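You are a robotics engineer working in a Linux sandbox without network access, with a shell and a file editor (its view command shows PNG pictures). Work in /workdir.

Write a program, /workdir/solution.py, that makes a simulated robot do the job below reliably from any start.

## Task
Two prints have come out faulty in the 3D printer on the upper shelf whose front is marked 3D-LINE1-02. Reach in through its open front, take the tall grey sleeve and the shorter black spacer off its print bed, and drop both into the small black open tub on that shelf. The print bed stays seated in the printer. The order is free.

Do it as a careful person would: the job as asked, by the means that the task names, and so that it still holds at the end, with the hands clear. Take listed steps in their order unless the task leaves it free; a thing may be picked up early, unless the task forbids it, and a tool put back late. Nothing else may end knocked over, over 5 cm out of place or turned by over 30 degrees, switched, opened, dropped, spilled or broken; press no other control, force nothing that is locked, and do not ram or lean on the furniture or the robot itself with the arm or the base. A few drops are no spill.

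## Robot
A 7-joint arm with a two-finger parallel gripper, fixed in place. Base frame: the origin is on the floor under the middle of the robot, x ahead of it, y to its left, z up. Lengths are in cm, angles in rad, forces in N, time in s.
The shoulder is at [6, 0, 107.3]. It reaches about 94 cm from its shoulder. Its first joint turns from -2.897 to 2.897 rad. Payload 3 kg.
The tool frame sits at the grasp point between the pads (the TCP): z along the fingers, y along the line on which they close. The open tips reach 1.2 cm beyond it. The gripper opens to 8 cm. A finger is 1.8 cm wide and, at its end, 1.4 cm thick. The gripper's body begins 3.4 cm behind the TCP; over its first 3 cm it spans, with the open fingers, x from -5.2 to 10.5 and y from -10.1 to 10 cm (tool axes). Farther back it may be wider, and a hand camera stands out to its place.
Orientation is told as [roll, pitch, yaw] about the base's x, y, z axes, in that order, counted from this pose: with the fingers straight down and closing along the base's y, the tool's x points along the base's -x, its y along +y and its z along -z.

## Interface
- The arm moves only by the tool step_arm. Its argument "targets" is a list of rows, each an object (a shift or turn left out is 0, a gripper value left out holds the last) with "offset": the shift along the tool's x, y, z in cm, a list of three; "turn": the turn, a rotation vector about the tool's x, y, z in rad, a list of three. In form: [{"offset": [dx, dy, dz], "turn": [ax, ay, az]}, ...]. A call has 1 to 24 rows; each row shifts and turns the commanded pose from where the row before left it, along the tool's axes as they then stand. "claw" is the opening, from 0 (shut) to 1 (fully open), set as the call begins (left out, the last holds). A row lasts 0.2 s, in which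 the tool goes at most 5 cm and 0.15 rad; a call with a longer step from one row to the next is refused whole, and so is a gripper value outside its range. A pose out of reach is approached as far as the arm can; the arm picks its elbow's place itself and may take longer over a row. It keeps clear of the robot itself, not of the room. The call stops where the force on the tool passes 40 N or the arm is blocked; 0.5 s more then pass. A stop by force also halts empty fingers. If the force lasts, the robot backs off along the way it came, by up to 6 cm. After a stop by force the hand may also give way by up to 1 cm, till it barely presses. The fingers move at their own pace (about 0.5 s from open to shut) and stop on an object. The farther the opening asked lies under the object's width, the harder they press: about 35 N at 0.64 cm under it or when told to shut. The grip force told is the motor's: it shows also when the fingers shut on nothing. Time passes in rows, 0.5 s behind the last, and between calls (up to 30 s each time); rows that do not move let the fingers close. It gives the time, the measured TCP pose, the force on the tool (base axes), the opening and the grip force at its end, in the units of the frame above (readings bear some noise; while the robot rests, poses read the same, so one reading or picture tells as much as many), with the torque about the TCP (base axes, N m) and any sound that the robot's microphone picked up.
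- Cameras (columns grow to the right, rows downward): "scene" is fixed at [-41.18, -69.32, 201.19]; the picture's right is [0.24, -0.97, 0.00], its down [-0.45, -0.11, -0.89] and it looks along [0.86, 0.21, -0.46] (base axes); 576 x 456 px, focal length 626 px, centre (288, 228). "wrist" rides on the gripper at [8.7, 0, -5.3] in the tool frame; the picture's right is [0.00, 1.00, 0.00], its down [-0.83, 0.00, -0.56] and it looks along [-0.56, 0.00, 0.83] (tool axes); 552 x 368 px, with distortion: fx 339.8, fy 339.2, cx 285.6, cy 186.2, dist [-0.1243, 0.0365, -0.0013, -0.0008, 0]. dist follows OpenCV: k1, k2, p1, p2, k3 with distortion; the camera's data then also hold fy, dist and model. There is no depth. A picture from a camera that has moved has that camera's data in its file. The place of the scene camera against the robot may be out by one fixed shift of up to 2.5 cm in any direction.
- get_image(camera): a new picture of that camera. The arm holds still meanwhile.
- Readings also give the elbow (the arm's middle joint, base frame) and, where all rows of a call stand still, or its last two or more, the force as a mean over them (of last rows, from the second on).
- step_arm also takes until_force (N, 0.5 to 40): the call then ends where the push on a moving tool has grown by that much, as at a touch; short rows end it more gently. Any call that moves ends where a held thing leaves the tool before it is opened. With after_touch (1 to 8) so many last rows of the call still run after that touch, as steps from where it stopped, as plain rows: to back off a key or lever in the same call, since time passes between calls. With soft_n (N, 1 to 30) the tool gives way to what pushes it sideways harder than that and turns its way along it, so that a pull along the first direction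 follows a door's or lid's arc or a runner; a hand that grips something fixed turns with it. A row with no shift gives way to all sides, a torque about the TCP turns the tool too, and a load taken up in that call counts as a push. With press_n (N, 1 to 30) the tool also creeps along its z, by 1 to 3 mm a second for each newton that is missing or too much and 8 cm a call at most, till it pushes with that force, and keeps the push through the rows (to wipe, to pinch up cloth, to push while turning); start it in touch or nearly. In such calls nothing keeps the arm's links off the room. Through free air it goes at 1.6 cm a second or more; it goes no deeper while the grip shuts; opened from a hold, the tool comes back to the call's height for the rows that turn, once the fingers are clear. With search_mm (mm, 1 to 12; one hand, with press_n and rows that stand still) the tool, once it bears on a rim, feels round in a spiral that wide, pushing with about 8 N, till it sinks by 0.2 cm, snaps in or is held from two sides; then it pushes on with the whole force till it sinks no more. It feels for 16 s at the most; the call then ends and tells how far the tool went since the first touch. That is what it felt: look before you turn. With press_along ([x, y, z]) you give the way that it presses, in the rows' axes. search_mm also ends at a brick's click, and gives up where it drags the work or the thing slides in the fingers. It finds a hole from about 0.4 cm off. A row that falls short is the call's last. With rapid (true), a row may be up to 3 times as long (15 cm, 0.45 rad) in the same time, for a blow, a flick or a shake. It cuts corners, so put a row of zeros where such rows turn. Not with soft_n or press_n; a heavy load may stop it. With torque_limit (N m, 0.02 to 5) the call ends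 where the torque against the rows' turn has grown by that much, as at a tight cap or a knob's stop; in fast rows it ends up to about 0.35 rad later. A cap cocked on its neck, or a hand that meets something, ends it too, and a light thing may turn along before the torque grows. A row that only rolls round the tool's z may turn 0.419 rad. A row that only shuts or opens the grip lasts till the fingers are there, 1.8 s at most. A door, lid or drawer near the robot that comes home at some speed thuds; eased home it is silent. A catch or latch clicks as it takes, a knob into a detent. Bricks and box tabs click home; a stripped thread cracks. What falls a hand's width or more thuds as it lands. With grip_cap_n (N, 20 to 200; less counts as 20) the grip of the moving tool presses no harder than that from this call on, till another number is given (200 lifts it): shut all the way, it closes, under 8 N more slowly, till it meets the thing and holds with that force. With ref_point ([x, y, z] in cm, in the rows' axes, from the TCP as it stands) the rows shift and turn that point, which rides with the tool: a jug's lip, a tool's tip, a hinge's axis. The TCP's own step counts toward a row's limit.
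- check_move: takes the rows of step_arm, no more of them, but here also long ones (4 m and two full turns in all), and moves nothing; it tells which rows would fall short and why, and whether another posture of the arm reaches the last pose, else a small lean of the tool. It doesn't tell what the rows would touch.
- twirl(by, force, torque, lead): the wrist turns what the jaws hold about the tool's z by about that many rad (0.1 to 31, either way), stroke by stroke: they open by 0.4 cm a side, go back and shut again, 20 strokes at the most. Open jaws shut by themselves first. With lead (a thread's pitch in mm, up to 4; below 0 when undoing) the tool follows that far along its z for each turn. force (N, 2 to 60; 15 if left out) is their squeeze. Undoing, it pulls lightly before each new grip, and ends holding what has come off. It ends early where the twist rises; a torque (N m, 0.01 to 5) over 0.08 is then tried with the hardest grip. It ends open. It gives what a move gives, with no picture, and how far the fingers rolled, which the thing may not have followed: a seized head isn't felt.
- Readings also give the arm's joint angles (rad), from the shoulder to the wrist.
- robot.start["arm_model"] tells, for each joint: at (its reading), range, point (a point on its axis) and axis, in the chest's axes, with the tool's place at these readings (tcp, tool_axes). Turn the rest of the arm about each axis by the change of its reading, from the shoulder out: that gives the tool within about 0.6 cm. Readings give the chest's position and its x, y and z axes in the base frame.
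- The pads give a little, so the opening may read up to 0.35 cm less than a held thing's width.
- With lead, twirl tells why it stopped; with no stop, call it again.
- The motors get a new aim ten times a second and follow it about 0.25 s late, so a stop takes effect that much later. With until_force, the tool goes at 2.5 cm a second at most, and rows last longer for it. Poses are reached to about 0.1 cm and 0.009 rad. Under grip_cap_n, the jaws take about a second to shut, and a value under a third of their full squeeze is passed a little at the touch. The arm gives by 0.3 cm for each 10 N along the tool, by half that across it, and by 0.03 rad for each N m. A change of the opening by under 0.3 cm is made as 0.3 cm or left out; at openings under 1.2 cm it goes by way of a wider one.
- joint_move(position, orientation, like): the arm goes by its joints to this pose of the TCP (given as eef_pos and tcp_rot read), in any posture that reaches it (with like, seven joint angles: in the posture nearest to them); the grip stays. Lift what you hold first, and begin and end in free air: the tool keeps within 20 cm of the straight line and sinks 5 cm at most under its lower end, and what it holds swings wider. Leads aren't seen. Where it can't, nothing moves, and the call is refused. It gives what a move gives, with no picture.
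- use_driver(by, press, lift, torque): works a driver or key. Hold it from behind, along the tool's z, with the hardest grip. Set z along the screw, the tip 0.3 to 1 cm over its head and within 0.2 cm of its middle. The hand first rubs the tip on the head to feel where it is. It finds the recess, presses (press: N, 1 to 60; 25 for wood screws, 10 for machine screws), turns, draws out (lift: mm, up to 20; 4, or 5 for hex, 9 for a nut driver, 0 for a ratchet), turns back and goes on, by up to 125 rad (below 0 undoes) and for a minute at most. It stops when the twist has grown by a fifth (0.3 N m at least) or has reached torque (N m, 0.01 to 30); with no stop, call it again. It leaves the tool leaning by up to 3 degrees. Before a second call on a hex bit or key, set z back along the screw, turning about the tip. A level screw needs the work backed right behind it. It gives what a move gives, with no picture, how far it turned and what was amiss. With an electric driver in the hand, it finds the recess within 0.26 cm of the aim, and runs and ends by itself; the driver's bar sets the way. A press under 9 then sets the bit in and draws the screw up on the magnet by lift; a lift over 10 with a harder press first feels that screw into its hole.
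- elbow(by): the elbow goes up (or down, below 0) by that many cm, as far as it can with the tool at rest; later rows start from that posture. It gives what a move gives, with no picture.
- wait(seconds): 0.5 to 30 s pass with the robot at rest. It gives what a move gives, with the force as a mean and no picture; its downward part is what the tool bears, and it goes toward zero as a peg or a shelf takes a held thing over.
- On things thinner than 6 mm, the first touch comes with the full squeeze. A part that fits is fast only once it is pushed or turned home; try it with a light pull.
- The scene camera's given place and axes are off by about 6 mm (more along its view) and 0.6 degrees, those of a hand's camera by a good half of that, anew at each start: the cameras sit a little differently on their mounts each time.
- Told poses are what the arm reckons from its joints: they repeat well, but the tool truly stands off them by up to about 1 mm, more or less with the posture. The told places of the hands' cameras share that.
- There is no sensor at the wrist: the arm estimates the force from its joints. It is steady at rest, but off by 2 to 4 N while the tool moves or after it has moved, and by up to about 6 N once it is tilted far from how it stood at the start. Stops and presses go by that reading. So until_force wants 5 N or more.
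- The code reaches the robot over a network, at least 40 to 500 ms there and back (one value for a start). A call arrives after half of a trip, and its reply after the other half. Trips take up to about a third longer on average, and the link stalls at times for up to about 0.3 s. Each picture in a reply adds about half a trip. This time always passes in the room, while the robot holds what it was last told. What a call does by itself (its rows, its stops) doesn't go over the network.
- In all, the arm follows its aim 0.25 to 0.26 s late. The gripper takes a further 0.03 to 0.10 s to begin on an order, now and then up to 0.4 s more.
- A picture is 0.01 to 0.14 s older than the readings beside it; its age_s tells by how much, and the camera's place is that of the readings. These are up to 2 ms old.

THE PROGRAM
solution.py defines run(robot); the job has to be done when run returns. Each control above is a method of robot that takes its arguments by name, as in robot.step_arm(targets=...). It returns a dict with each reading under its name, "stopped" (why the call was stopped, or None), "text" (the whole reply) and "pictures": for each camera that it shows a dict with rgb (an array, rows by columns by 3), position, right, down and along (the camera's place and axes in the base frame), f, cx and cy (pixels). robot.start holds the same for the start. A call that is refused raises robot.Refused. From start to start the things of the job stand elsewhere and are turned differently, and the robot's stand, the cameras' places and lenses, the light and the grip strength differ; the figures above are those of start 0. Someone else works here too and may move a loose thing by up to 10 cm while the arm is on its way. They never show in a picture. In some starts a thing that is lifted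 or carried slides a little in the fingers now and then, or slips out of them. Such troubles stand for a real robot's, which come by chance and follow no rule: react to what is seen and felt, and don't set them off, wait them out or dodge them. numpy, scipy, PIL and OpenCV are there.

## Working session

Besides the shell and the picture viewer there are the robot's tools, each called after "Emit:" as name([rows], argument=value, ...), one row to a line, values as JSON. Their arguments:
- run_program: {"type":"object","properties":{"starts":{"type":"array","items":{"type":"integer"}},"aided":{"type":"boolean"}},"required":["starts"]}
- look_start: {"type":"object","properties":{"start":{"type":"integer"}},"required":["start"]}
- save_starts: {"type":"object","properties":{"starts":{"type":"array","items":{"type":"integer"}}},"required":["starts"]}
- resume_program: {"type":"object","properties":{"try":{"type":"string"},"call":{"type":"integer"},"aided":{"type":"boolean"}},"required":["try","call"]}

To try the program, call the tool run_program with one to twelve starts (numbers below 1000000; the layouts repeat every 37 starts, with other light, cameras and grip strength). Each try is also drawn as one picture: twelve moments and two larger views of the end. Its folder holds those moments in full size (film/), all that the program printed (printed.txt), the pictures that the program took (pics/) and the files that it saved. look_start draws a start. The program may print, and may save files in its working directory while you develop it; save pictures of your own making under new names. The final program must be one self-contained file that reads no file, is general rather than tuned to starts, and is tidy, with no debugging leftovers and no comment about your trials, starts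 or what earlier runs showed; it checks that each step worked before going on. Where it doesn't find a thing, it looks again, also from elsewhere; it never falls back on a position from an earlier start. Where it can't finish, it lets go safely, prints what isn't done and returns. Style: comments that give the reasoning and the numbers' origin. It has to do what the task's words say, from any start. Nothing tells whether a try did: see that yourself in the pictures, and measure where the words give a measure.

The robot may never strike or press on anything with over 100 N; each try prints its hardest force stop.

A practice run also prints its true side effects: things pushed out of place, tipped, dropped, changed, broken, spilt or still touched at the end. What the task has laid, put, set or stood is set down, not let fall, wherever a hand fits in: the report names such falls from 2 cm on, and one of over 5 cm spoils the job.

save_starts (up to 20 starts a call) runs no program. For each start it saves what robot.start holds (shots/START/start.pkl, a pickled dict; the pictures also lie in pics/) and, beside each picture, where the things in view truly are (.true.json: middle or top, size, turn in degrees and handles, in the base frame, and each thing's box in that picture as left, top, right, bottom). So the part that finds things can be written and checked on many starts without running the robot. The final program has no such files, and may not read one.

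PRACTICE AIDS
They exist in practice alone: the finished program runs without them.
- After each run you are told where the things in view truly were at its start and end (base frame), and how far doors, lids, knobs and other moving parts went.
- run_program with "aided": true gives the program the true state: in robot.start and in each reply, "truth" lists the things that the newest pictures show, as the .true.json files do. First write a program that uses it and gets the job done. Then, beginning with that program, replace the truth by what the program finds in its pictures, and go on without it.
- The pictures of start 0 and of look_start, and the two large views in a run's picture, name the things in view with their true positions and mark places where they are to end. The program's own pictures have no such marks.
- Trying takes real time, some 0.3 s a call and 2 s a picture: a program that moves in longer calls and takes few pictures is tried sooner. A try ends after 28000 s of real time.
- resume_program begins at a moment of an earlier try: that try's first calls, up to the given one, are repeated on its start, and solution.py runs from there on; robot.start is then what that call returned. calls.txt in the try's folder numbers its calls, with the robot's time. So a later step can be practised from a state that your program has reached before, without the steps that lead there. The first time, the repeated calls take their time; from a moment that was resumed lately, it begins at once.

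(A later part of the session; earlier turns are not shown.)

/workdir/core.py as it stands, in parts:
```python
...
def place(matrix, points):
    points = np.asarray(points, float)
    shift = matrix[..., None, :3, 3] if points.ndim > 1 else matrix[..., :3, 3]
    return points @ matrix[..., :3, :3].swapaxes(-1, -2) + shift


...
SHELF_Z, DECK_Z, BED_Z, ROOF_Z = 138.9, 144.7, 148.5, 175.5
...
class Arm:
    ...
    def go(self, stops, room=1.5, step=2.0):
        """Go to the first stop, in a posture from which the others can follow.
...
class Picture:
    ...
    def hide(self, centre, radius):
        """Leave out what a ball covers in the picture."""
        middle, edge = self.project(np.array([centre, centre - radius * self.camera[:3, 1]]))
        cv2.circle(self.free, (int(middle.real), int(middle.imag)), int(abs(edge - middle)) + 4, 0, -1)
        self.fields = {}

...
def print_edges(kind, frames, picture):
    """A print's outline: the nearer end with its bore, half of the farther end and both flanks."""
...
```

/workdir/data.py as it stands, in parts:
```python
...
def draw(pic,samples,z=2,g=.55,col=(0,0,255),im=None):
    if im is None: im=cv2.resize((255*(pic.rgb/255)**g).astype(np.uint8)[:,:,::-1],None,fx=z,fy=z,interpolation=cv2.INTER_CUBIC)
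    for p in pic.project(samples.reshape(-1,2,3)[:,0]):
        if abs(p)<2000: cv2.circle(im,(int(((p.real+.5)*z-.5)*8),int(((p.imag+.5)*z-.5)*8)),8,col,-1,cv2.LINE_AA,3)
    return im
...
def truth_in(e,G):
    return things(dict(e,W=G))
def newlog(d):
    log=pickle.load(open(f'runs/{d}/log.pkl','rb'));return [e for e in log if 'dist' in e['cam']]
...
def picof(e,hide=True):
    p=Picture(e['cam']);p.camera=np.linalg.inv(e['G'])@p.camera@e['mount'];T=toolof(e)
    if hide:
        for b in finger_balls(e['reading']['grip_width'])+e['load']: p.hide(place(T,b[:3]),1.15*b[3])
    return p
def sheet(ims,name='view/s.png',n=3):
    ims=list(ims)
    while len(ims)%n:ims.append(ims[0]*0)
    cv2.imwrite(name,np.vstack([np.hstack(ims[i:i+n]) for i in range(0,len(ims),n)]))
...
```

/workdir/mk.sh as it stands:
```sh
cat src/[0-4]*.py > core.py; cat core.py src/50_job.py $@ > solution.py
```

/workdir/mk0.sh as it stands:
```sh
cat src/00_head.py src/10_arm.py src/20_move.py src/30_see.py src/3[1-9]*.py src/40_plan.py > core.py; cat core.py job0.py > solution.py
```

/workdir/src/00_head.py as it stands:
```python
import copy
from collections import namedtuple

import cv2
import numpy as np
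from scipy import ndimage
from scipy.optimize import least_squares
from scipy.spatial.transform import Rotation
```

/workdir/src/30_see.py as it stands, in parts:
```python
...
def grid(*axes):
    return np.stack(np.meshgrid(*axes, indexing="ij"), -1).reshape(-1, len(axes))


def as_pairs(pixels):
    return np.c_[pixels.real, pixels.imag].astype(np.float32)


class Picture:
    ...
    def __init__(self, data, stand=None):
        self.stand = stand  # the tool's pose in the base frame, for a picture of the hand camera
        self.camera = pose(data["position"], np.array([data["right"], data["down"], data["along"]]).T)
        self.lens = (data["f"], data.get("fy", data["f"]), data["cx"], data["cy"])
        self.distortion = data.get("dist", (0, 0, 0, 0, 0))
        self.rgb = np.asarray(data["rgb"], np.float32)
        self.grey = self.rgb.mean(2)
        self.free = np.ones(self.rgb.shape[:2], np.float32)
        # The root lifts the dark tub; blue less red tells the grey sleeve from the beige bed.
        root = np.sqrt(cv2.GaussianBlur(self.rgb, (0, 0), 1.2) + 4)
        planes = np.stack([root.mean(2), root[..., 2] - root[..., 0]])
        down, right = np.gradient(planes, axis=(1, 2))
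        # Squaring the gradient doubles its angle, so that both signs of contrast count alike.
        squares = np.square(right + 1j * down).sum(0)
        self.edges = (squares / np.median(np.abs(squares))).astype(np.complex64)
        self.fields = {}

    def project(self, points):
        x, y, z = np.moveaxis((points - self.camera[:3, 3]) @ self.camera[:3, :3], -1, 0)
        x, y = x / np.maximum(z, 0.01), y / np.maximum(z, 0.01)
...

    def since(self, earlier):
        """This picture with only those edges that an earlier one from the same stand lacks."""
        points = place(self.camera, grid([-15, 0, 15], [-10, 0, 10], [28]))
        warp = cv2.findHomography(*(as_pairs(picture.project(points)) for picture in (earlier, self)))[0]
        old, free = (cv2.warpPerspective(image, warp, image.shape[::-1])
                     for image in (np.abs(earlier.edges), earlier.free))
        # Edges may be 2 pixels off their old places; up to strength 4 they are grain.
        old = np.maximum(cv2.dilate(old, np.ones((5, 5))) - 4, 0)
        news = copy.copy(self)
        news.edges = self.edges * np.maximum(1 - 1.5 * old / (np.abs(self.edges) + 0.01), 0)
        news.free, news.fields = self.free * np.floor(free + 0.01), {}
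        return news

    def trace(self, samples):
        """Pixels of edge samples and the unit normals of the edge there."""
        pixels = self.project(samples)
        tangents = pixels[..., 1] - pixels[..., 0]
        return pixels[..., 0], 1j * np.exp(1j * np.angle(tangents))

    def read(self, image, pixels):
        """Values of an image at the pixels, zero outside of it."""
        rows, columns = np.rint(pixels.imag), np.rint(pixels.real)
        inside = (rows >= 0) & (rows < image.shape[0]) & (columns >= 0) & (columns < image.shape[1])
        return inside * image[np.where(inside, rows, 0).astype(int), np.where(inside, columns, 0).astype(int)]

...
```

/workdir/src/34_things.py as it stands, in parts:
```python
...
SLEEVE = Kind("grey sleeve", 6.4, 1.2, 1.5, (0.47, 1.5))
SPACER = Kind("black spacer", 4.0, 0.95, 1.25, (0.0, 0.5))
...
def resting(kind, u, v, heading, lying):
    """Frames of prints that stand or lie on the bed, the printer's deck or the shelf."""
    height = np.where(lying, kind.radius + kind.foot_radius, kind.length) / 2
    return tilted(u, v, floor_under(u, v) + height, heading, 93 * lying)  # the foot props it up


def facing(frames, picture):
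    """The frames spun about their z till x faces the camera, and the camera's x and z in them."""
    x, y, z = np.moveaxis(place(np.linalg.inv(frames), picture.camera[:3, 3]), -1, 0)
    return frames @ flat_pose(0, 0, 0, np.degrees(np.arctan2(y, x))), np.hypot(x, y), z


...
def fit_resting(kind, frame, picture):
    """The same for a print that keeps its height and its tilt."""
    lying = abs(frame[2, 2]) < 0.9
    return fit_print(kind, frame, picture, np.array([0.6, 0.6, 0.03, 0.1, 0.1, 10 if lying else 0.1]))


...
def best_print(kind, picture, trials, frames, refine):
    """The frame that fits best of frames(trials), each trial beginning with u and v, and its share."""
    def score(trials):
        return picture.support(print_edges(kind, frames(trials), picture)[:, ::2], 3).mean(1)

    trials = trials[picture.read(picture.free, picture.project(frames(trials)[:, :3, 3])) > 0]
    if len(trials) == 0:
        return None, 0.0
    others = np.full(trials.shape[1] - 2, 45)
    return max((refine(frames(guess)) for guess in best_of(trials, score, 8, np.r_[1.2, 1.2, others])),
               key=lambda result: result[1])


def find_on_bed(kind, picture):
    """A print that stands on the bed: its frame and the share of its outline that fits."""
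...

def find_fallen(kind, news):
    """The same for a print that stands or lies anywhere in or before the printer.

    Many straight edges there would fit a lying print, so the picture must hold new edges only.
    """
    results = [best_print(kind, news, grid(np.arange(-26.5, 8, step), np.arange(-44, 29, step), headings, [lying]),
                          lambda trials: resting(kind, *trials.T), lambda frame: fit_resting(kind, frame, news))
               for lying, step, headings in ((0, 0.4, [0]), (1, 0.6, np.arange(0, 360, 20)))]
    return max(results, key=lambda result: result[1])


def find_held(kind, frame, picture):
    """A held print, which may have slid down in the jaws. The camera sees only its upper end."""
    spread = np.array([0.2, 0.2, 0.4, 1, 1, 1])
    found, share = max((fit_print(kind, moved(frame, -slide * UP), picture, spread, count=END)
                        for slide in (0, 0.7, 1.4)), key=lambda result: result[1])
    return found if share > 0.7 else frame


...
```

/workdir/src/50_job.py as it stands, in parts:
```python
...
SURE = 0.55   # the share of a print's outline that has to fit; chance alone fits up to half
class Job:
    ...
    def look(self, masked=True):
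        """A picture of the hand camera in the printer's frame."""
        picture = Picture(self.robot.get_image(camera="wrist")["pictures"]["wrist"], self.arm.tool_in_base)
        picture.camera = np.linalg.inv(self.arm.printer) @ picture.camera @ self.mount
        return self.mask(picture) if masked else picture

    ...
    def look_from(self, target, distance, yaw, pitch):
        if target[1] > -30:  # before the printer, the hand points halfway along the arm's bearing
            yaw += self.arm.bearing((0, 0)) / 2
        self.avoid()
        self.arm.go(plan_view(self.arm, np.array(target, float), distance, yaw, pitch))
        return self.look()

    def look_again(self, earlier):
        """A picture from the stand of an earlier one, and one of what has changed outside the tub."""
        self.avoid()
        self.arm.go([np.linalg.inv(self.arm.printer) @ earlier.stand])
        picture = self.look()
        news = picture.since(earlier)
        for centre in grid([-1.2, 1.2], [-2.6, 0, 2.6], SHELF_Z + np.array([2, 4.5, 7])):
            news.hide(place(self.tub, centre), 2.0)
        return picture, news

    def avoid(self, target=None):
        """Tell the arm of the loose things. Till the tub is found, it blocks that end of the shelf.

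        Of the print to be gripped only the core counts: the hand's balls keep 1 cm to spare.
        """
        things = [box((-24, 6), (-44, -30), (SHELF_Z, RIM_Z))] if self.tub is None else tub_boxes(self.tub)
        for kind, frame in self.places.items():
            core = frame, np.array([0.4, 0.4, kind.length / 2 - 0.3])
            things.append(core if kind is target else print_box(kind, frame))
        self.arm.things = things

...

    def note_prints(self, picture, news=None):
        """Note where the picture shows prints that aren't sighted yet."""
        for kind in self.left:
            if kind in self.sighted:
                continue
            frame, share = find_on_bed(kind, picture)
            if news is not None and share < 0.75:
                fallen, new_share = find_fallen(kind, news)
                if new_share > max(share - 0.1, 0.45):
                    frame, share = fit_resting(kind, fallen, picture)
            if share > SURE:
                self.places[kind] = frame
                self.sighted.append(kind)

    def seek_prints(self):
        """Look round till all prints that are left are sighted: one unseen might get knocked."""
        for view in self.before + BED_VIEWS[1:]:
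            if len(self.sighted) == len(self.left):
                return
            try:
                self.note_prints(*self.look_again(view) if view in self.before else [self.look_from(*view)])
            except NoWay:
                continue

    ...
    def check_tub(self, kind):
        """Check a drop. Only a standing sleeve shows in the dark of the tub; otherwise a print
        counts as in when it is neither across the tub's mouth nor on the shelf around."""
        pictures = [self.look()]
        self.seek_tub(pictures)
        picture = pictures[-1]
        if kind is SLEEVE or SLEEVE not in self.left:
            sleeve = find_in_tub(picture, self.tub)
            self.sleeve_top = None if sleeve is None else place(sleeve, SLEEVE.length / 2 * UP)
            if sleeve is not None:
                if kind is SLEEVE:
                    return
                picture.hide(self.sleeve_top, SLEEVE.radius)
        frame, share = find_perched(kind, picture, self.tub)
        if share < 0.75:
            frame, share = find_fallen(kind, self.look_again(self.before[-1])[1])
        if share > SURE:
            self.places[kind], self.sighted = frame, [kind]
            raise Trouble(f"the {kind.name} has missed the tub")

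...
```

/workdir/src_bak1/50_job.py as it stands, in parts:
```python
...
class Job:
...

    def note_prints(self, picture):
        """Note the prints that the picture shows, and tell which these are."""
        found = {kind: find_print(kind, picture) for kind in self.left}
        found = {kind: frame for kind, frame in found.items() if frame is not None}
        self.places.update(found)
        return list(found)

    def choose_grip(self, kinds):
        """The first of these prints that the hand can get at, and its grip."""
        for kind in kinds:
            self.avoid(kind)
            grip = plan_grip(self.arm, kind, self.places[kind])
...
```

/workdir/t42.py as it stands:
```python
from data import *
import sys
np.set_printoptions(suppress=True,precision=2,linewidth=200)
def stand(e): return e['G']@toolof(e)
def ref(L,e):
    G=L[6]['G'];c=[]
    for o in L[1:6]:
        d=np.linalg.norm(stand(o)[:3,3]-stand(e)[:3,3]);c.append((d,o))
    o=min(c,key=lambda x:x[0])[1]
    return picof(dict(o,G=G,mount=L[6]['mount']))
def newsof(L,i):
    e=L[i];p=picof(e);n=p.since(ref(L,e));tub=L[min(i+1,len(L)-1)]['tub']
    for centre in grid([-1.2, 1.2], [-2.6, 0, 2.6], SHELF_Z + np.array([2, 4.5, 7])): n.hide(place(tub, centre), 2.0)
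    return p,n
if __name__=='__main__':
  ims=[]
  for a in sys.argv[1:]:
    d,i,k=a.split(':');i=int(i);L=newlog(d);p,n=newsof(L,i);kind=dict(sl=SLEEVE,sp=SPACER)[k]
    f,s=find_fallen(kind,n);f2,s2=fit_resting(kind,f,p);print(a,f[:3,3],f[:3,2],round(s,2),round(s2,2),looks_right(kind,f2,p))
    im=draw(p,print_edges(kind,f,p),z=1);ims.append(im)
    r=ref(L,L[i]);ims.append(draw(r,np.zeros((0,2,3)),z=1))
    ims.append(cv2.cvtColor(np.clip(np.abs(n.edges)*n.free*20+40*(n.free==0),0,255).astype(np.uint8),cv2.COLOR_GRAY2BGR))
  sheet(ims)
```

View /workdir/view/s.png

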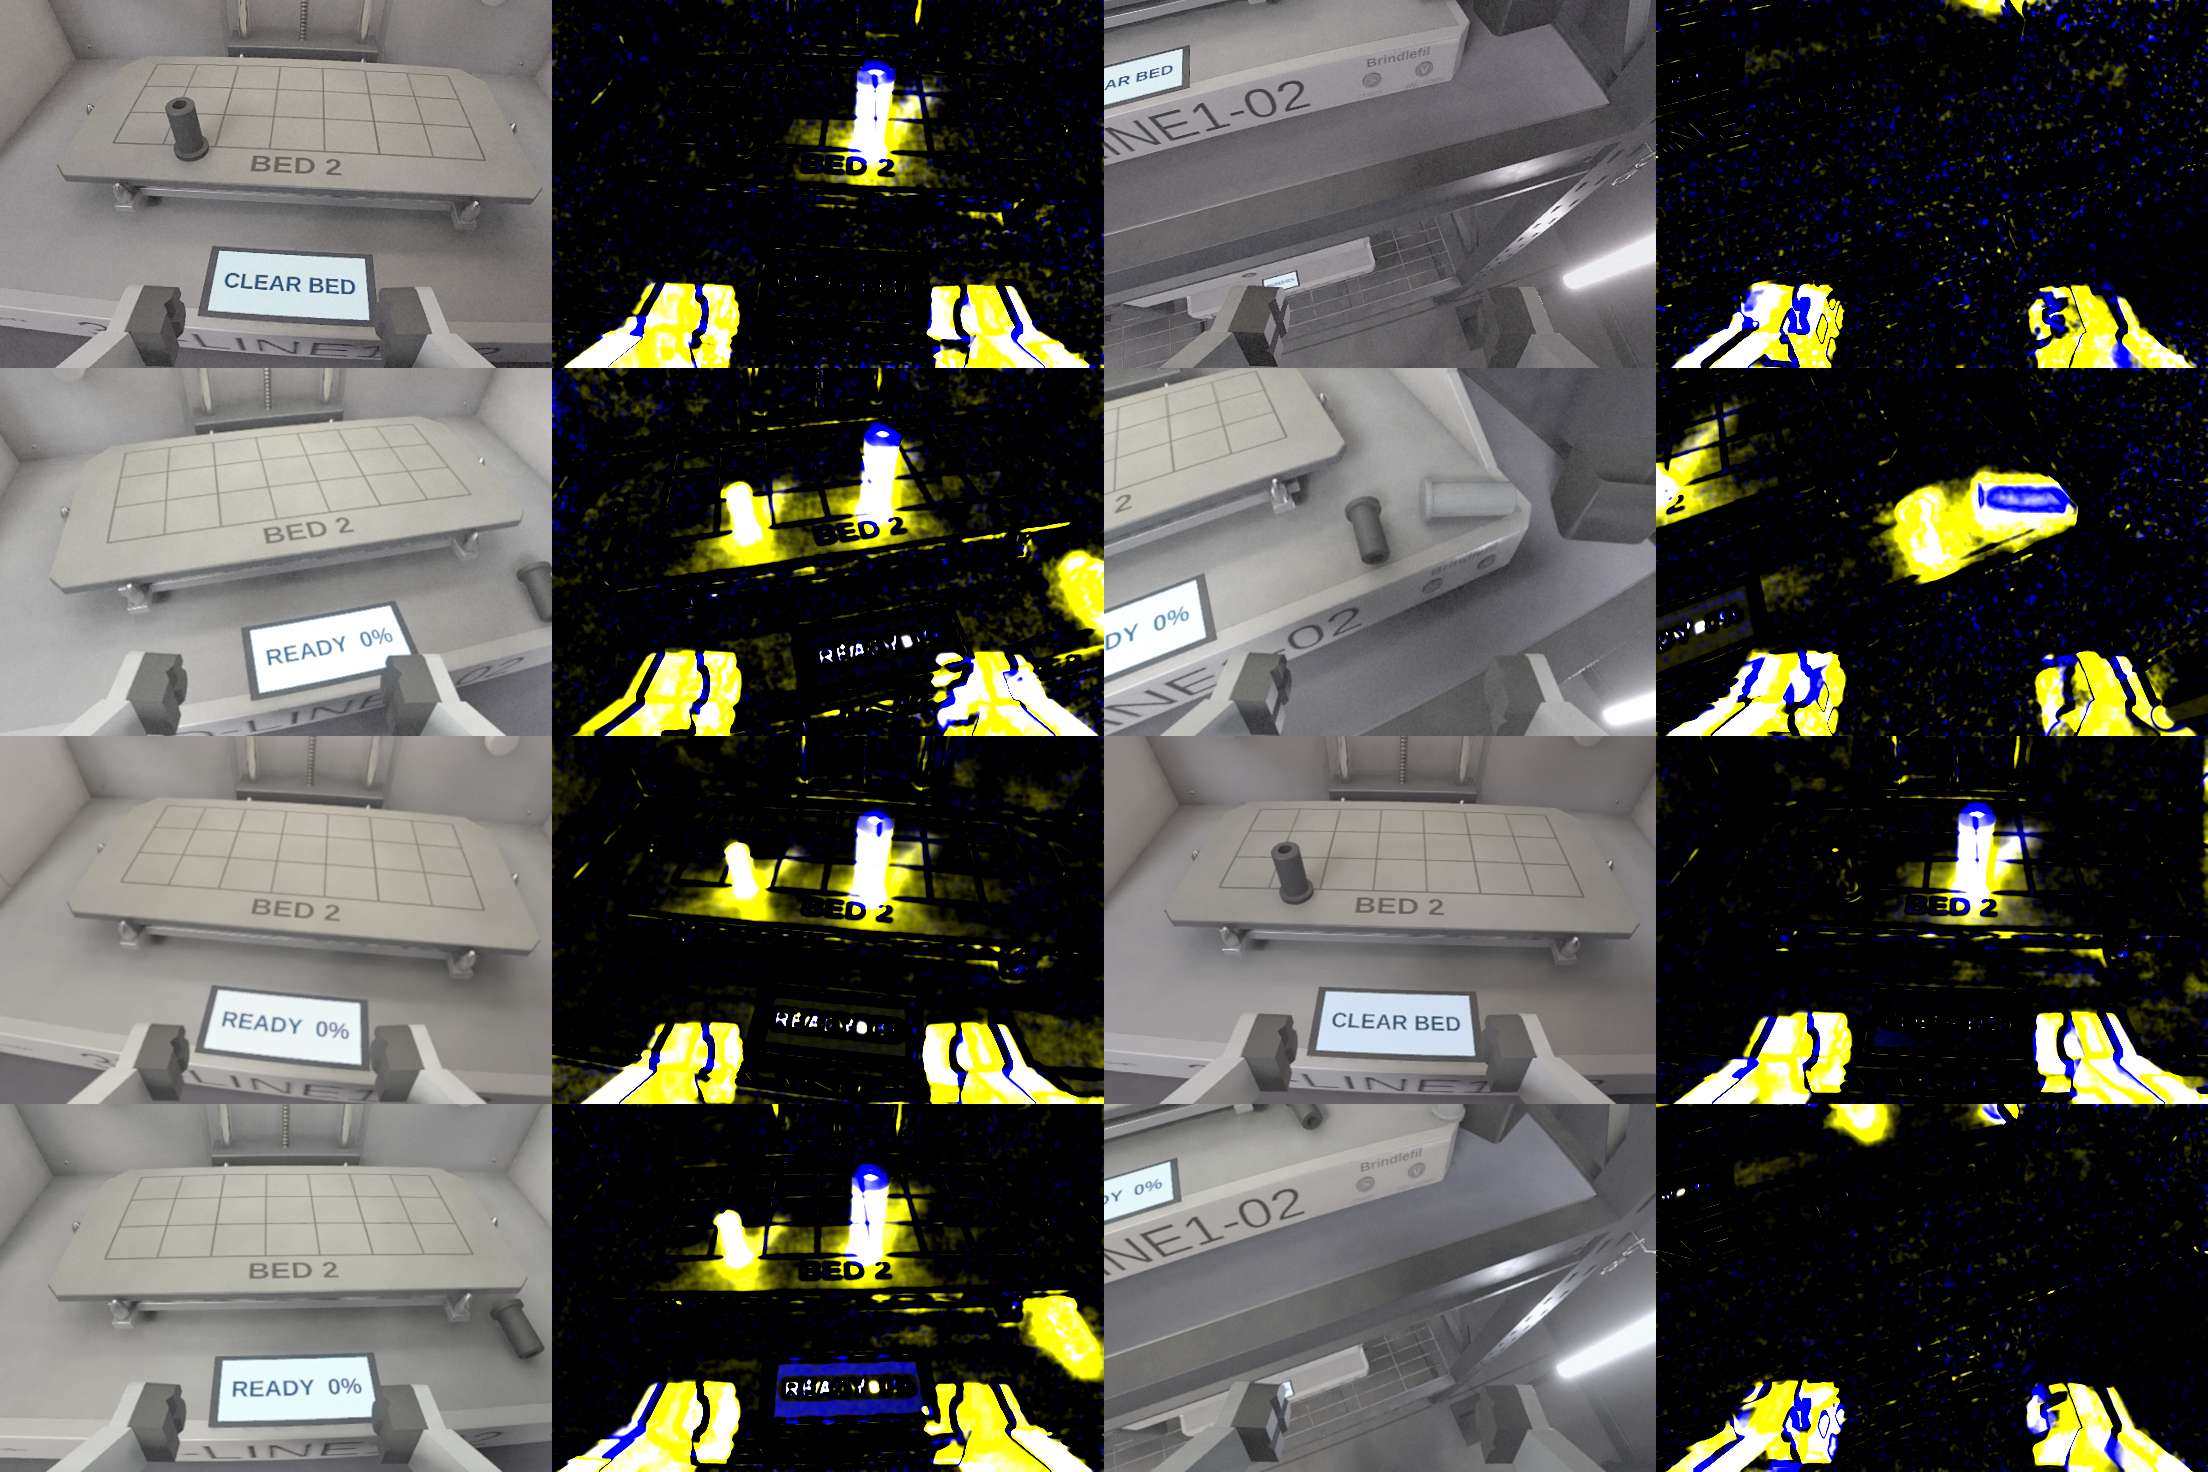

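```bash
cd /workdir && python - <<'E'
s=open('src/30_see.py').read()
a=s.index('    def since(self, earlier):');b=s.index('    def trace(self, samples):')
s=s[:a]+'''    def compare(self, earlier):
        """Note where this picture is brighter and bluer than an earlier one from the same stand."""
        def tones(picture):  # logarithms, so that differences stand for ratios
            red, green, blue = np.moveaxis(np.log(cv2.GaussianBlur(picture.rgb, (0, 0), 1.5) + 8), 2, 0)
            return np.dstack([(red + green + blue) / 3, blue - red])

        points = place(self.camera, grid([-15, 0, 15], [-10, 0, 10], [28]))
        warp = cv2.findHomography(*(as_pairs(picture.project(points)) for picture in (earlier, self)))[0]
        old, free = (cv2.warpPerspective(image, warp, self.free.shape[::-1])
                     for image in (tones(earlier), earlier.free))
        new = tones(self)
        new -= np.median(new - old, (0, 1))  # exposure and colour cast may have changed
        near = np.ones((7, 7))               # the stands differ by up to 3 pixels' worth
        change = new - np.clip(new, cv2.erode(old, near), cv2.dilate(old, near))
        self.brighter, self.bluer = np.moveaxis(change, 2, 0) * cv2.erode(free, near) * self.free

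'''+s[b:]
s=s.replace('''        self.fields = {}

    def project''','''        self.fields = {}
        self.brighter = self.bluer = np.zeros_like(self.free)  # till compare() finds changes

    def project''')
open('src/30_see.py','w').write(s)
E
sh mk.sh devlog.py; cat > t44.py <<'E'
from t42 import *
def axis_of(x,G):
    return x
for d in sorted(glob.glob('runs/019_start84')+glob.glob('runs/02*')):
    d=os.path.basename(d);L=newlog(d)
    for i,e in enumerate(L):
        if not e['tag'].startswith('look_again'):continue
        K=truth_in(e,e['G']);p=None
        for k in('sleeve','spacer'):
            if k in K and K[k][0][2]<149 and np.linalg.norm(K[k][0][:2]-K.get('tub',[np.zeros(3)])[0][:2])>4.5:
                if p is None: p=picof(e);p.compare(ref(L,e))
                px=p.project(K[k][0]+grid(*3*[[-.5,0,.5]]))
                if p.read(p.free,px).mean()>.9: print(d,i,k,K[k],np.percentile(p.read(p.brighter,px),[10,50,90]),np.percentile(p.read(p.bluer,px),[10,50,90])*10)
E
OMP_NUM_THREADS=1 python t44.py
```

```text
019_start84 12 sleeve (array([-10.45, -22.52, 147.9 ]), 0) [-0.12 -0.06 -0.02] [0.65 0.8  0.91]
019_start84 14 sleeve (array([-10.45, -22.52, 147.9 ]), 0) [-0.64 -0.38 -0.22] [0.97 1.06 1.13]
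020_start39 12 sleeve (array([-10.94, -29.03, 145.9 ]), 96) [0.   0.47 0.6 ] [0.   0.   0.04]
020_start39 14 sleeve (array([-10.94, -29.03, 145.9 ]), 96) [-0.17  0.    1.13] [0.   0.   0.72]
020_start39 20 sleeve (array([-10.94, -29.03, 145.9 ]), 96) [0.   0.5  0.58] [0.   0.   0.13]
020_start39 22 sleeve (array([-10.94, -29.03, 145.9 ]), 96) [-0.18  0.    1.12] [0.   0.   0.54]
020_start40 12 sleeve (array([-13.19, -20.91, 147.9 ]), 0) [-0.2  -0.06 -0.02] [0.3  0.38 0.52]
020_start40 14 sleeve (array([-13.19, -20.91, 147.9 ]), 0) [-0.75 -0.46 -0.28] [0.49 0.63 0.85]
020_start40 21 sleeve (array([-13.19, -20.91, 147.9 ]), 0) [-0.18 -0.09 -0.05] [0.31 0.41 0.47]
020_start40 21 spacer (array([-13.61, -16.81, 146.7 ]), 0) [-1.18 -1.02 -0.86] [0.   0.34 0.59]
020_start40 22 spacer (array([-13.61, -16.81, 146.7 ]), 0) [-1.24 -0.98 -0.82] [0.4  0.58 0.84]
020_start40 23 sleeve (array([-13.19, -20.91, 147.9 ]), 0) [-0.73 -0.44 -0.28] [0.45 0.56 0.77]
020_start40 23 spacer (array([-13.61, -16.81, 146.7 ]), 0) [-1.54 -1.25 -1.01] [0.27 0.5  0.87]
020_start41 12 sleeve (array([-13.52, -23.88, 146.1 ]), 93) [-0.01  0.03  0.05] [0.54 0.69 0.78]
020_start41 14 sleeve (array([-13.52, -23.88, 146.1 ]), 93) [-0.29 -0.23 -0.2 ] [0.4  0.62 0.78]
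020_start41 21 sleeve (array([-13.52, -23.88, 146.1 ]), 93) [-0.    0.03  0.06] [0.53 0.63 0.73]
020_start41 21 spacer (array([-13.12, -16.58, 145.8 ]), 95) [-1.19 -0.72 -0.61] [0.06 0.2  0.51]
020_start41 22 spacer (array([-13.12, -16.58, 145.8 ]), 95) [-1.29 -0.86 -0.62] [-0.07  0.09  0.56]
020_start41 23 sleeve (array([-13.52, -23.88, 146.1 ]), 93) [-0.31 -0.25 -0.22] [0.43 0.62 0.79]
020_start41 23 spacer (array([-13.12, -16.58, 145.8 ]), 95) [-1.46 -1.11 -0.73] [0.   0.29 0.69]
020_start42 12 sleeve (array([-11.68, -26.38, 147.9 ]), 0) [-0.25  0.    0.  ] [0.12 0.54 0.61]
020_start42 14 sleeve (array([-11.68, -26.38, 147.9 ]), 0) [-0.32 -0.23 -0.12] [0.72 0.91 1.06]
020_start42 21 sleeve (array([-11.68, -26.38, 147.9 ]), 0) [-0.27 -0.04  0.  ] [0.16 0.55 0.63]
020_start42 21 spacer (array([-12.48, -23.38, 145.8 ]), 95) [-0.82 -0.61 -0.52] [0.05 0.1  0.24]
020_start42 22 spacer (array([-12.48, -23.38, 145.8 ]), 95) [-0.87 -0.65 -0.44] [-0.    0.11  0.33]
020_start42 23 sleeve (array([-11.68, -26.38, 147.9 ]), 0) [-0.36 -0.24 -0.16] [0.73 0.87 1.12]
020_start42 23 spacer (array([-12.48, -23.38, 145.8 ]), 95) [-1.02 -0.79 -0.73] [0.   0.07 0.29]
020_start47 12 sleeve (array([-11.31, -24.01, 146.1 ]), 93) [-0.02  0.02  0.05] [0.63 0.77 0.82]
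020_start47 14 sleeve (array([-11.31, -24.01, 146.1 ]), 93) [-0.18 -0.11 -0.06] [0.57 0.79 1.02]
020_start47 19 sleeve (array([-11.31, -24.01, 146.1 ]), 93) [-0.03  0.02  0.06] [0.63 0.76 0.84]
020_start47 21 sleeve (array([-11.31, -24.01, 146.1 ]), 93) [-0.19 -0.11 -0.07] [0.55 0.76 0.94]
020_start48 12 sleeve (array([-13.69, -26.48, 147.9 ]), 0) [0.   0.   0.45] [-0.49  0.    0.36]
020_start48 14 sleeve (array([-13.69, -26.48, 147.9 ]), 0) [-0.52 -0.41 -0.34] [0.61 0.91 1.04]
020_start48 21 sleeve (array([-13.69, -26.48, 147.9 ]), 0) [0.   0.   0.45] [-0.48  0.    0.34]
020_start48 23 sleeve (array([-13.69, -26.48, 147.9 ]), 0) [-0.55 -0.44 -0.38] [0.63 0.88 1.08]
020_start51 12 sleeve (array([-13.55, -28.41, 147.9 ]), 0) [0.79 1.   1.12] [-0.16 -0.05  0.  ]
020_start51 14 sleeve (array([-13.55, -28.41, 147.9 ]), 0) [-0.12  0.    1.11] [-0.43  0.    0.6 ]
020_start51 20 spacer (array([ -9.87, -16.51, 145.8 ]), 95) [-0.86 -0.6  -0.49] [0.02 0.06 0.21]
020_start51 21 sleeve (array([-13.55, -28.41, 147.9 ]), 0) [0.79 1.   1.11] [-0.19 -0.06  0.  ]
020_start51 21 spacer (array([ -9.87, -16.51, 145.8 ]), 95) [-0.66 -0.53 -0.39] [0.1  0.16 0.22]
020_start51 23 sleeve (array([-13.55, -28.41, 147.9 ]), 0) [-0.13  0.    1.12] [-0.41  0.    0.45]
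020_start51 23 spacer (array([ -9.87, -16.51, 145.8 ]), 95) [-0.93 -0.5  -0.33] [0.09 0.2  0.3 ]
```

```bash
cd /workdir && python - <<'E'
s=open('src/34_things.py').read()
a=s.index('def find_fallen(kind, news):');b=s.index('def find_held(')
s=s[:a]+'''def find_fallen(kind, picture):
    """The same for a print that stands or lies anywhere in or before the printer.

    Many straight edges there would fit a lying print, so it also has to show as a change.
    """
    # The sleeve is bluer than the printer and brighter than the shelf; the spacer is just dark.
    tint = picture.bluer + 0.09 * picture.brighter
    changed = tint > 0.015 if kind is SLEEVE else (picture.brighter < -0.25) & (tint < 0)
    body = grid([0], np.array([-0.6, 0, 0.6]) * kind.radius, np.linspace(-0.4, 0.4, 5) * kind.length)

    def cover(frames):
        return picture.read(changed, picture.project(place(facing(frames, picture)[0], body))).mean(-1)

    def refine(frame):
        frame, share = fit_resting(kind, frame, picture)
        return frame, share * min(cover(frame) / 0.7, 1)

    results = []
    for lying, step, headings in ((0, 0.3, [0]), (1, 0.5, np.arange(0, 360, 15))):
        trials = grid(np.arange(-26.5, 8, step), np.arange(-44, 29, step), [0], [lying])
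        trials = trials[picture.read(changed, picture.project(resting(kind, *trials.T)[:, :3, 3])) > 0]
        trials = (trials[:, None] + grid([0], [0], headings, [0])).reshape(-1, 4)
        trials = trials[cover(resting(kind, *trials.T)) > 0.55] if len(trials) else trials
        results.append(best_print(kind, picture, trials, lambda trials: resting(kind, *trials.T), refine))
    return max(results, key=lambda result: result[1])


'''+s[b:]
s=s.replace('''    trials = trials[picture.read(picture.free, picture.project(frames(trials)[:, :3, 3])) > 0]
    if len(trials) == 0:
        return None, 0.0
''','''    if len(trials) == 0:
        return None, 0.0
''')
open('src/34_things.py','w').write(s)
s=open('src/50_job.py').read()
a=s.index('    def look_again(self, earlier):');b=s.index('    def avoid(self')
s=s[:a]+'''    def look_again(self, earlier):
        """A picture from the stand of an earlier one, with what has changed outside the tub."""
        self.avoid()
        self.arm.go([np.linalg.inv(self.arm.printer) @ earlier.stand])
        picture = self.look()
        for centre in grid([-1.2, 1.2], [-2.6, 0, 2.6], SHELF_Z + np.array([2, 4.5, 7])):
            picture.hide(place(self.tub, centre), 2.0)
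        picture.compare(earlier)
        return picture

'''+s[b:]
a=s.index('    def note_prints(self');b=s.index('    def seek_prints(self')
s=s[:a]+'''    def note_prints(self, picture):
        """Note where the picture shows prints that aren't sighted yet."""
        for kind in self.left:
            if kind not in self.sighted:
                frame, share = max(find_on_bed(kind, picture), find_fallen(kind, picture),
                                   key=lambda result: result[1])
                if share > SURE:
                    self.places[kind] = frame
                    self.sighted.append(kind)

'''+s[b:]
s=s.replace("self.note_prints(*self.look_again(view) if view in self.before else [self.look_from(*view)])","self.note_prints(self.look_again(view) if view in self.before else self.look_from(*view))")
s=s.replace("find_fallen(kind, self.look_again(self.before[-1])[1])","find_fallen(kind, self.look_again(self.before[-1]))")
open('src/50_job.py','w').write(s)
E
sed -i '/^import copy/d' src/00_head.py; sh mk.sh devlog.py; cat > t45.py <<'E'
from t42 import *
from multiprocessing import Pool
import time
def again(L,i):
    e=L[i];p=picof(e);tub=e['tub']
    for centre in grid([-1.2, 1.2], [-2.6, 0, 2.6], SHELF_Z + np.array([2, 4.5, 7])): p.hide(place(tub, centre), 2.0)
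    p.compare(ref(L,e));return p
def f(d):
    d=os.path.basename(d);L=newlog(d);out=[]
    for i,e in enumerate(L):
        if not e['tag'].startswith('look_again'):continue
        K=truth_in(e,e['G']);p=again(L,i)
        for k,kind in(('sleeve',SLEEVE),('spacer',SPACER)):
            t0=time.time();fr,s=find_fallen(kind,p);dt=time.time()-t0
            fb,sb=find_on_bed(kind,p)
            vis=k in K and K[k][0][2]<152 and p.read(p.free,p.project(K[k][0]))>0 and np.linalg.norm(K[k][0][:2]-e['tub'][:2,3])>4
            fallen=vis and (K[k][0][2]<149 or K[k][1]>30)
            err=np.linalg.norm(fr[:3,3]-K[k][0]) if fr is not None and k in K else 99
            errb=np.linalg.norm(fb[:3,3]-K[k][0]) if k in K else 99
            if fallen: out.append(f"POS {d} {i} {k} {K[k][0]} t{K[k][1]} share {s:.2f} err {err:.2f} {dt:.1f}s")
            elif s>.3 and err>.7: out.append(f"NEG {d} {i} {k} {fr[:3,3]} share {s:.2f} {dt:.1f}s")
            if sb>.4 and errb>.7: out.append(f"BED {d} {i} {k} {fb[:3,3]} share {sb:.2f}")
    return out
if __name__=='__main__':
    ds=sorted(sum([glob.glob(f'runs/{a}*') for a in sys.argv[1:]],[]))
    for o in Pool(2).imap(f,ds):
        for x in o:print(x,flush=True)
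E
OMP_NUM_THREADS=1 timeout 570 python t45.py 018 019 020
```

```text
BED 018_start74 14 sleeve [ -5.36   0.77 151.7 ] share 0.49
NEG 019_start46 13 sleeve [-14.49   2.04 146.05] share 0.54 0.8s
NEG 019_start46 15 sleeve [-14.49   2.07 146.05] share 0.53 0.8s
NEG 019_start77 12 sleeve [ -1.58  -4.05 149.85] share 0.31 0.9s
NEG 019_start77 14 sleeve [ -1.55  -4.1  149.85] share 0.30 0.9s
BED 019_start77 14 sleeve [ -3.39   0.53 151.7 ] share 0.41
NEG 019_start77 16 sleeve [ -1.64  -3.98 149.85] share 0.31 0.8s
NEG 019_start78 12 sleeve [-14.46   1.07 146.05] share 0.34 0.8s
BED 019_start78 12 sleeve [ -7.85   6.84 151.7 ] share 0.40
BED 019_start80 12 sleeve [ -3.05   3.11 151.7 ] share 0.42
BED 019_start82 11 sleeve [ -7.64 -16.73 151.7 ] share 0.45
POS 019_start84 12 sleeve [-10.45 -22.52 147.9 ] t0 share 0.40 err 0.08 0.5s
BED 019_start84 12 sleeve [ -3.09 -12.56 151.7 ] share 0.50
POS 019_start84 14 sleeve [-10.45 -22.52 147.9 ] t0 share 0.76 err 0.14 0.5s
NEG 019_start84 21 sleeve [-14.5    1.92 146.05] share 0.44 0.5s
NEG 019_start87 12 sleeve [-14.47  -1.26 146.05] share 0.54 0.5s
NEG 019_start87 14 sleeve [-14.54   1.56 146.05] share 0.51 0.4s
BED 019_start87 14 sleeve [ -3.47   4.71 151.7 ] share 0.40
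NEG 019_start87 22 sleeve [-14.51  -1.25 146.05] share 0.45 0.5s
NEG 019_start87 26 sleeve [-14.47   1.32 146.05] share 0.48 0.5s
NEG 019_start87 28 sleeve [-14.44   1.38 146.05] share 0.34 0.5s
NEG 019_start97 12 sleeve [-24.31 -35.45 140.25] share 0.40 0.5s
NEG 019_start97 12 spacer [-21.35 -24.82 140.  ] share 0.37 0.5s
BED 019_start97 13 sleeve [ -5.67   0.59 151.7 ] share 0.45
NEG 019_start97 19 sleeve [-23.93 -34.9  140.25] share 0.45 0.5s
NEG 019_start97 19 spacer [-21.26 -24.02 140.  ] share 0.51 0.4s
POS 020_start39 12 sleeve [-10.94 -29.03 145.9 ] t96 share 0.46 err 8.69 0.5s
POS 020_start39 14 sleeve [-10.94 -29.03 145.9 ] t96 share 0.66 err 7.31 0.5s
POS 020_start39 20 sleeve [-10.94 -29.03 145.9 ] t96 share 0.40 err 8.59 0.5s
BED 020_start39 20 sleeve [ -3.08 -12.64 151.7 ] share 0.46
POS 020_start39 22 sleeve [-10.94 -29.03 145.9 ] t96 share 0.63 err 7.33 0.5s
POS 020_start40 12 sleeve [-13.19 -20.91 147.9 ] t0 share 0.45 err 0.14 0.5s
NEG 020_start40 13 sleeve [-11.96 -20.91 146.05] share 0.35 0.5s
POS 020_start40 14 sleeve [-13.19 -20.91 147.9 ] t0 share 0.51 err 0.14 0.5s
NEG 020_start40 20 spacer [-14.64 -16.42 145.8 ] share 0.48 0.4s
POS 020_start40 21 sleeve [-13.19 -20.91 147.9 ] t0 share 0.49 err 0.13 0.5s
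BED 020_start40 21 sleeve [  0.41 -12.54 151.7 ] share 0.45
POS 020_start40 21 spacer [-13.61 -16.81 146.7 ] t0 share 0.85 err 0.14 0.5s
POS 020_start40 22 spacer [-13.61 -16.81 146.7 ] t0 share 0.85 err 0.25 0.4s
POS 020_start40 23 sleeve [-13.19 -20.91 147.9 ] t0 share 0.52 err 0.11 0.5s
POS 020_start40 23 spacer [-13.61 -16.81 146.7 ] t0 share 0.91 err 0.14 0.4s
POS 020_start41 12 sleeve [-13.52 -23.88 146.1 ] t93 share 0.63 err 0.26 0.5s
POS 020_start41 13 sleeve [-13.52 -23.88 146.1 ] t93 share 0.48 err 1.47 0.3s
POS 020_start41 14 sleeve [-13.52 -23.88 146.1 ] t93 share 0.46 err 0.14 0.5s
POS 020_start41 20 spacer [-13.12 -16.58 145.8 ] t95 share 0.62 err 0.07 0.4s
POS 020_start41 21 sleeve [-13.52 -23.88 146.1 ] t93 share 0.67 err 0.24 0.5s
POS 020_start41 21 spacer [-13.12 -16.58 145.8 ] t95 share 0.75 err 0.13 0.4s
POS 020_start41 22 sleeve [-13.52 -23.88 146.1 ] t93 share 0.45 err 0.70 0.3s
POS 020_start41 22 spacer [-13.12 -16.58 145.8 ] t95 share 0.68 err 0.10 0.4s
POS 020_start41 23 sleeve [-13.52 -23.88 146.1 ] t93 share 0.48 err 0.17 0.5s
POS 020_start41 23 spacer [-13.12 -16.58 145.8 ] t95 share 0.71 err 0.15 0.4s
POS 020_start42 12 sleeve [-11.68 -26.38 147.9 ] t0 share 0.56 err 0.13 0.5s
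BED 020_start42 12 sleeve [ -3.07 -12.61 151.7 ] share 0.41
POS 020_start42 14 sleeve [-11.68 -26.38 147.9 ] t0 share 0.82 err 0.08 0.5s
POS 020_start42 21 sleeve [-11.68 -26.38 147.9 ] t0 share 0.61 err 0.12 0.5s
POS 020_start42 21 spacer [-12.48 -23.38 145.8 ] t95 share 0.84 err 0.25 0.4s
POS 020_start42 22 spacer [-12.48 -23.38 145.8 ] t95 share 0.74 err 0.24 0.4s
POS 020_start42 23 sleeve [-11.68 -26.38 147.9 ] t0 share 0.69 err 0.09 0.5s
POS 020_start42 23 spacer [-12.48 -23.38 145.8 ] t95 share 0.96 err 0.09 0.4s
BED 020_start43 12 sleeve [ -3.05 -12.45 151.7 ] share 0.46
BED 020_start44 12 sleeve [ -3.15 -11.28 151.7 ] share 0.42
POS 020_start47 12 sleeve [-11.31 -24.01 146.1 ] t93 share 0.61 err 0.23 0.5s
BED 020_start47 12 sleeve [ -6.74 -15.03 151.7 ] share 0.43
POS 020_start47 14 sleeve [-11.31 -24.01 146.1 ] t93 share 0.44 err 0.14 0.5s
NEG 020_start47 18 sleeve [  2.19   7.58 149.85] share 0.36 0.5s
POS 020_start47 19 sleeve [-11.31 -24.01 146.1 ] t93 share 0.66 err 0.28 0.5s
BED 020_start47 19 sleeve [ -3.13 -12.6  151.7 ] share 0.43
POS 020_start47 21 sleeve [-11.31 -24.01 146.1 ] t93 share 0.45 err 0.41 0.5s
POS 020_start48 12 sleeve [-13.69 -26.48 147.9 ] t0 share 0.33 err 8.92 0.5s
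BED 020_start48 12 sleeve [  0.5  -12.39 151.7 ] share 0.46
POS 020_start48 14 sleeve [-13.69 -26.48 147.9 ] t0 share 0.81 err 0.08 0.5s
BED 020_start48 20 sleeve [ -3.25   3.24 151.7 ] share 0.42
POS 020_start48 21 sleeve [-13.69 -26.48 147.9 ] t0 share 0.30 err 8.94 0.5s
BED 020_start48 21 sleeve [  0.54  -8.74 151.7 ] share 0.43
POS 020_start48 23 sleeve [-13.69 -26.48 147.9 ] t0 share 0.78 err 0.11 0.4s
BED 020_start49 12 sleeve [ -3.08 -12.67 151.7 ] share 0.43
NEG 020_start50 12 sleeve [ -1.36  -5.18 149.85] share 0.36 0.3s
BED 020_start50 12 sleeve [ -3.1  -12.61 151.7 ] share 0.46
BED 020_start51 12 sleeve [ -3.15 -12.49 151.7 ] share 0.43
NEG 020_start51 12 spacer [ -6.   -34.02 140.  ] share 0.33 0.4s
POS 020_start51 14 sleeve [-13.55 -28.41 147.9 ] t0 share 0.71 err 0.22 0.5s
POS 020_start51 20 spacer [ -9.87 -16.51 145.8 ] t95 share 0.80 err 0.28 0.4s
BED 020_start51 21 sleeve [ -3.06 -12.45 151.7 ] share 0.47
POS 020_start51 21 spacer [ -9.87 -16.51 145.8 ] t95 share 0.71 err 0.21 0.4s
POS 020_start51 22 spacer [ -9.87 -16.51 145.8 ] t95 share 0.44 err 0.69 0.4s
POS 020_start51 23 sleeve [-13.55 -28.41 147.9 ] t0 share 0.79 err 0.21 0.4s
POS 020_start51 23 spacer [ -9.87 -16.51 145.8 ] t95 share 0.68 err 0.18 0.4s
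```

```bash
cd /workdir && cat > t46.py <<'E'
from t45 import *
ims=[]
for a in sys.argv[1:]:
    d,i,k=a.split(':');i=int(i);L=newlog(d);p=again(L,i);kind=dict(sl=SLEEVE,sp=SPACER)[k]
    f,s=find_fallen(kind,p);im=draw(p,print_edges(kind,f,p) if f is not None else np.zeros((0,2,3)),z=1);cv2.putText(im,f"{a} {s:.2f}",(5,20),0,0.6,(0,255,255),2);ims.append(im)
    tint = p.bluer + 0.09 * p.brighter
    ims.append(np.dstack([tint*5000,-p.brighter*500,p.brighter*500]).clip(0,255).astype(np.uint8))
sheet(ims,n=4)
E
OMP_NUM_THREADS=1 python t46.py 019_start46:13:sl 019_start97:19:sp 020_start39:14:sl 020_start40:12:sl 020_start41:14:sl 020_start48:12:sl 019_start84:12:sl 020_start39:12:sl
```

```text
(no output)
```

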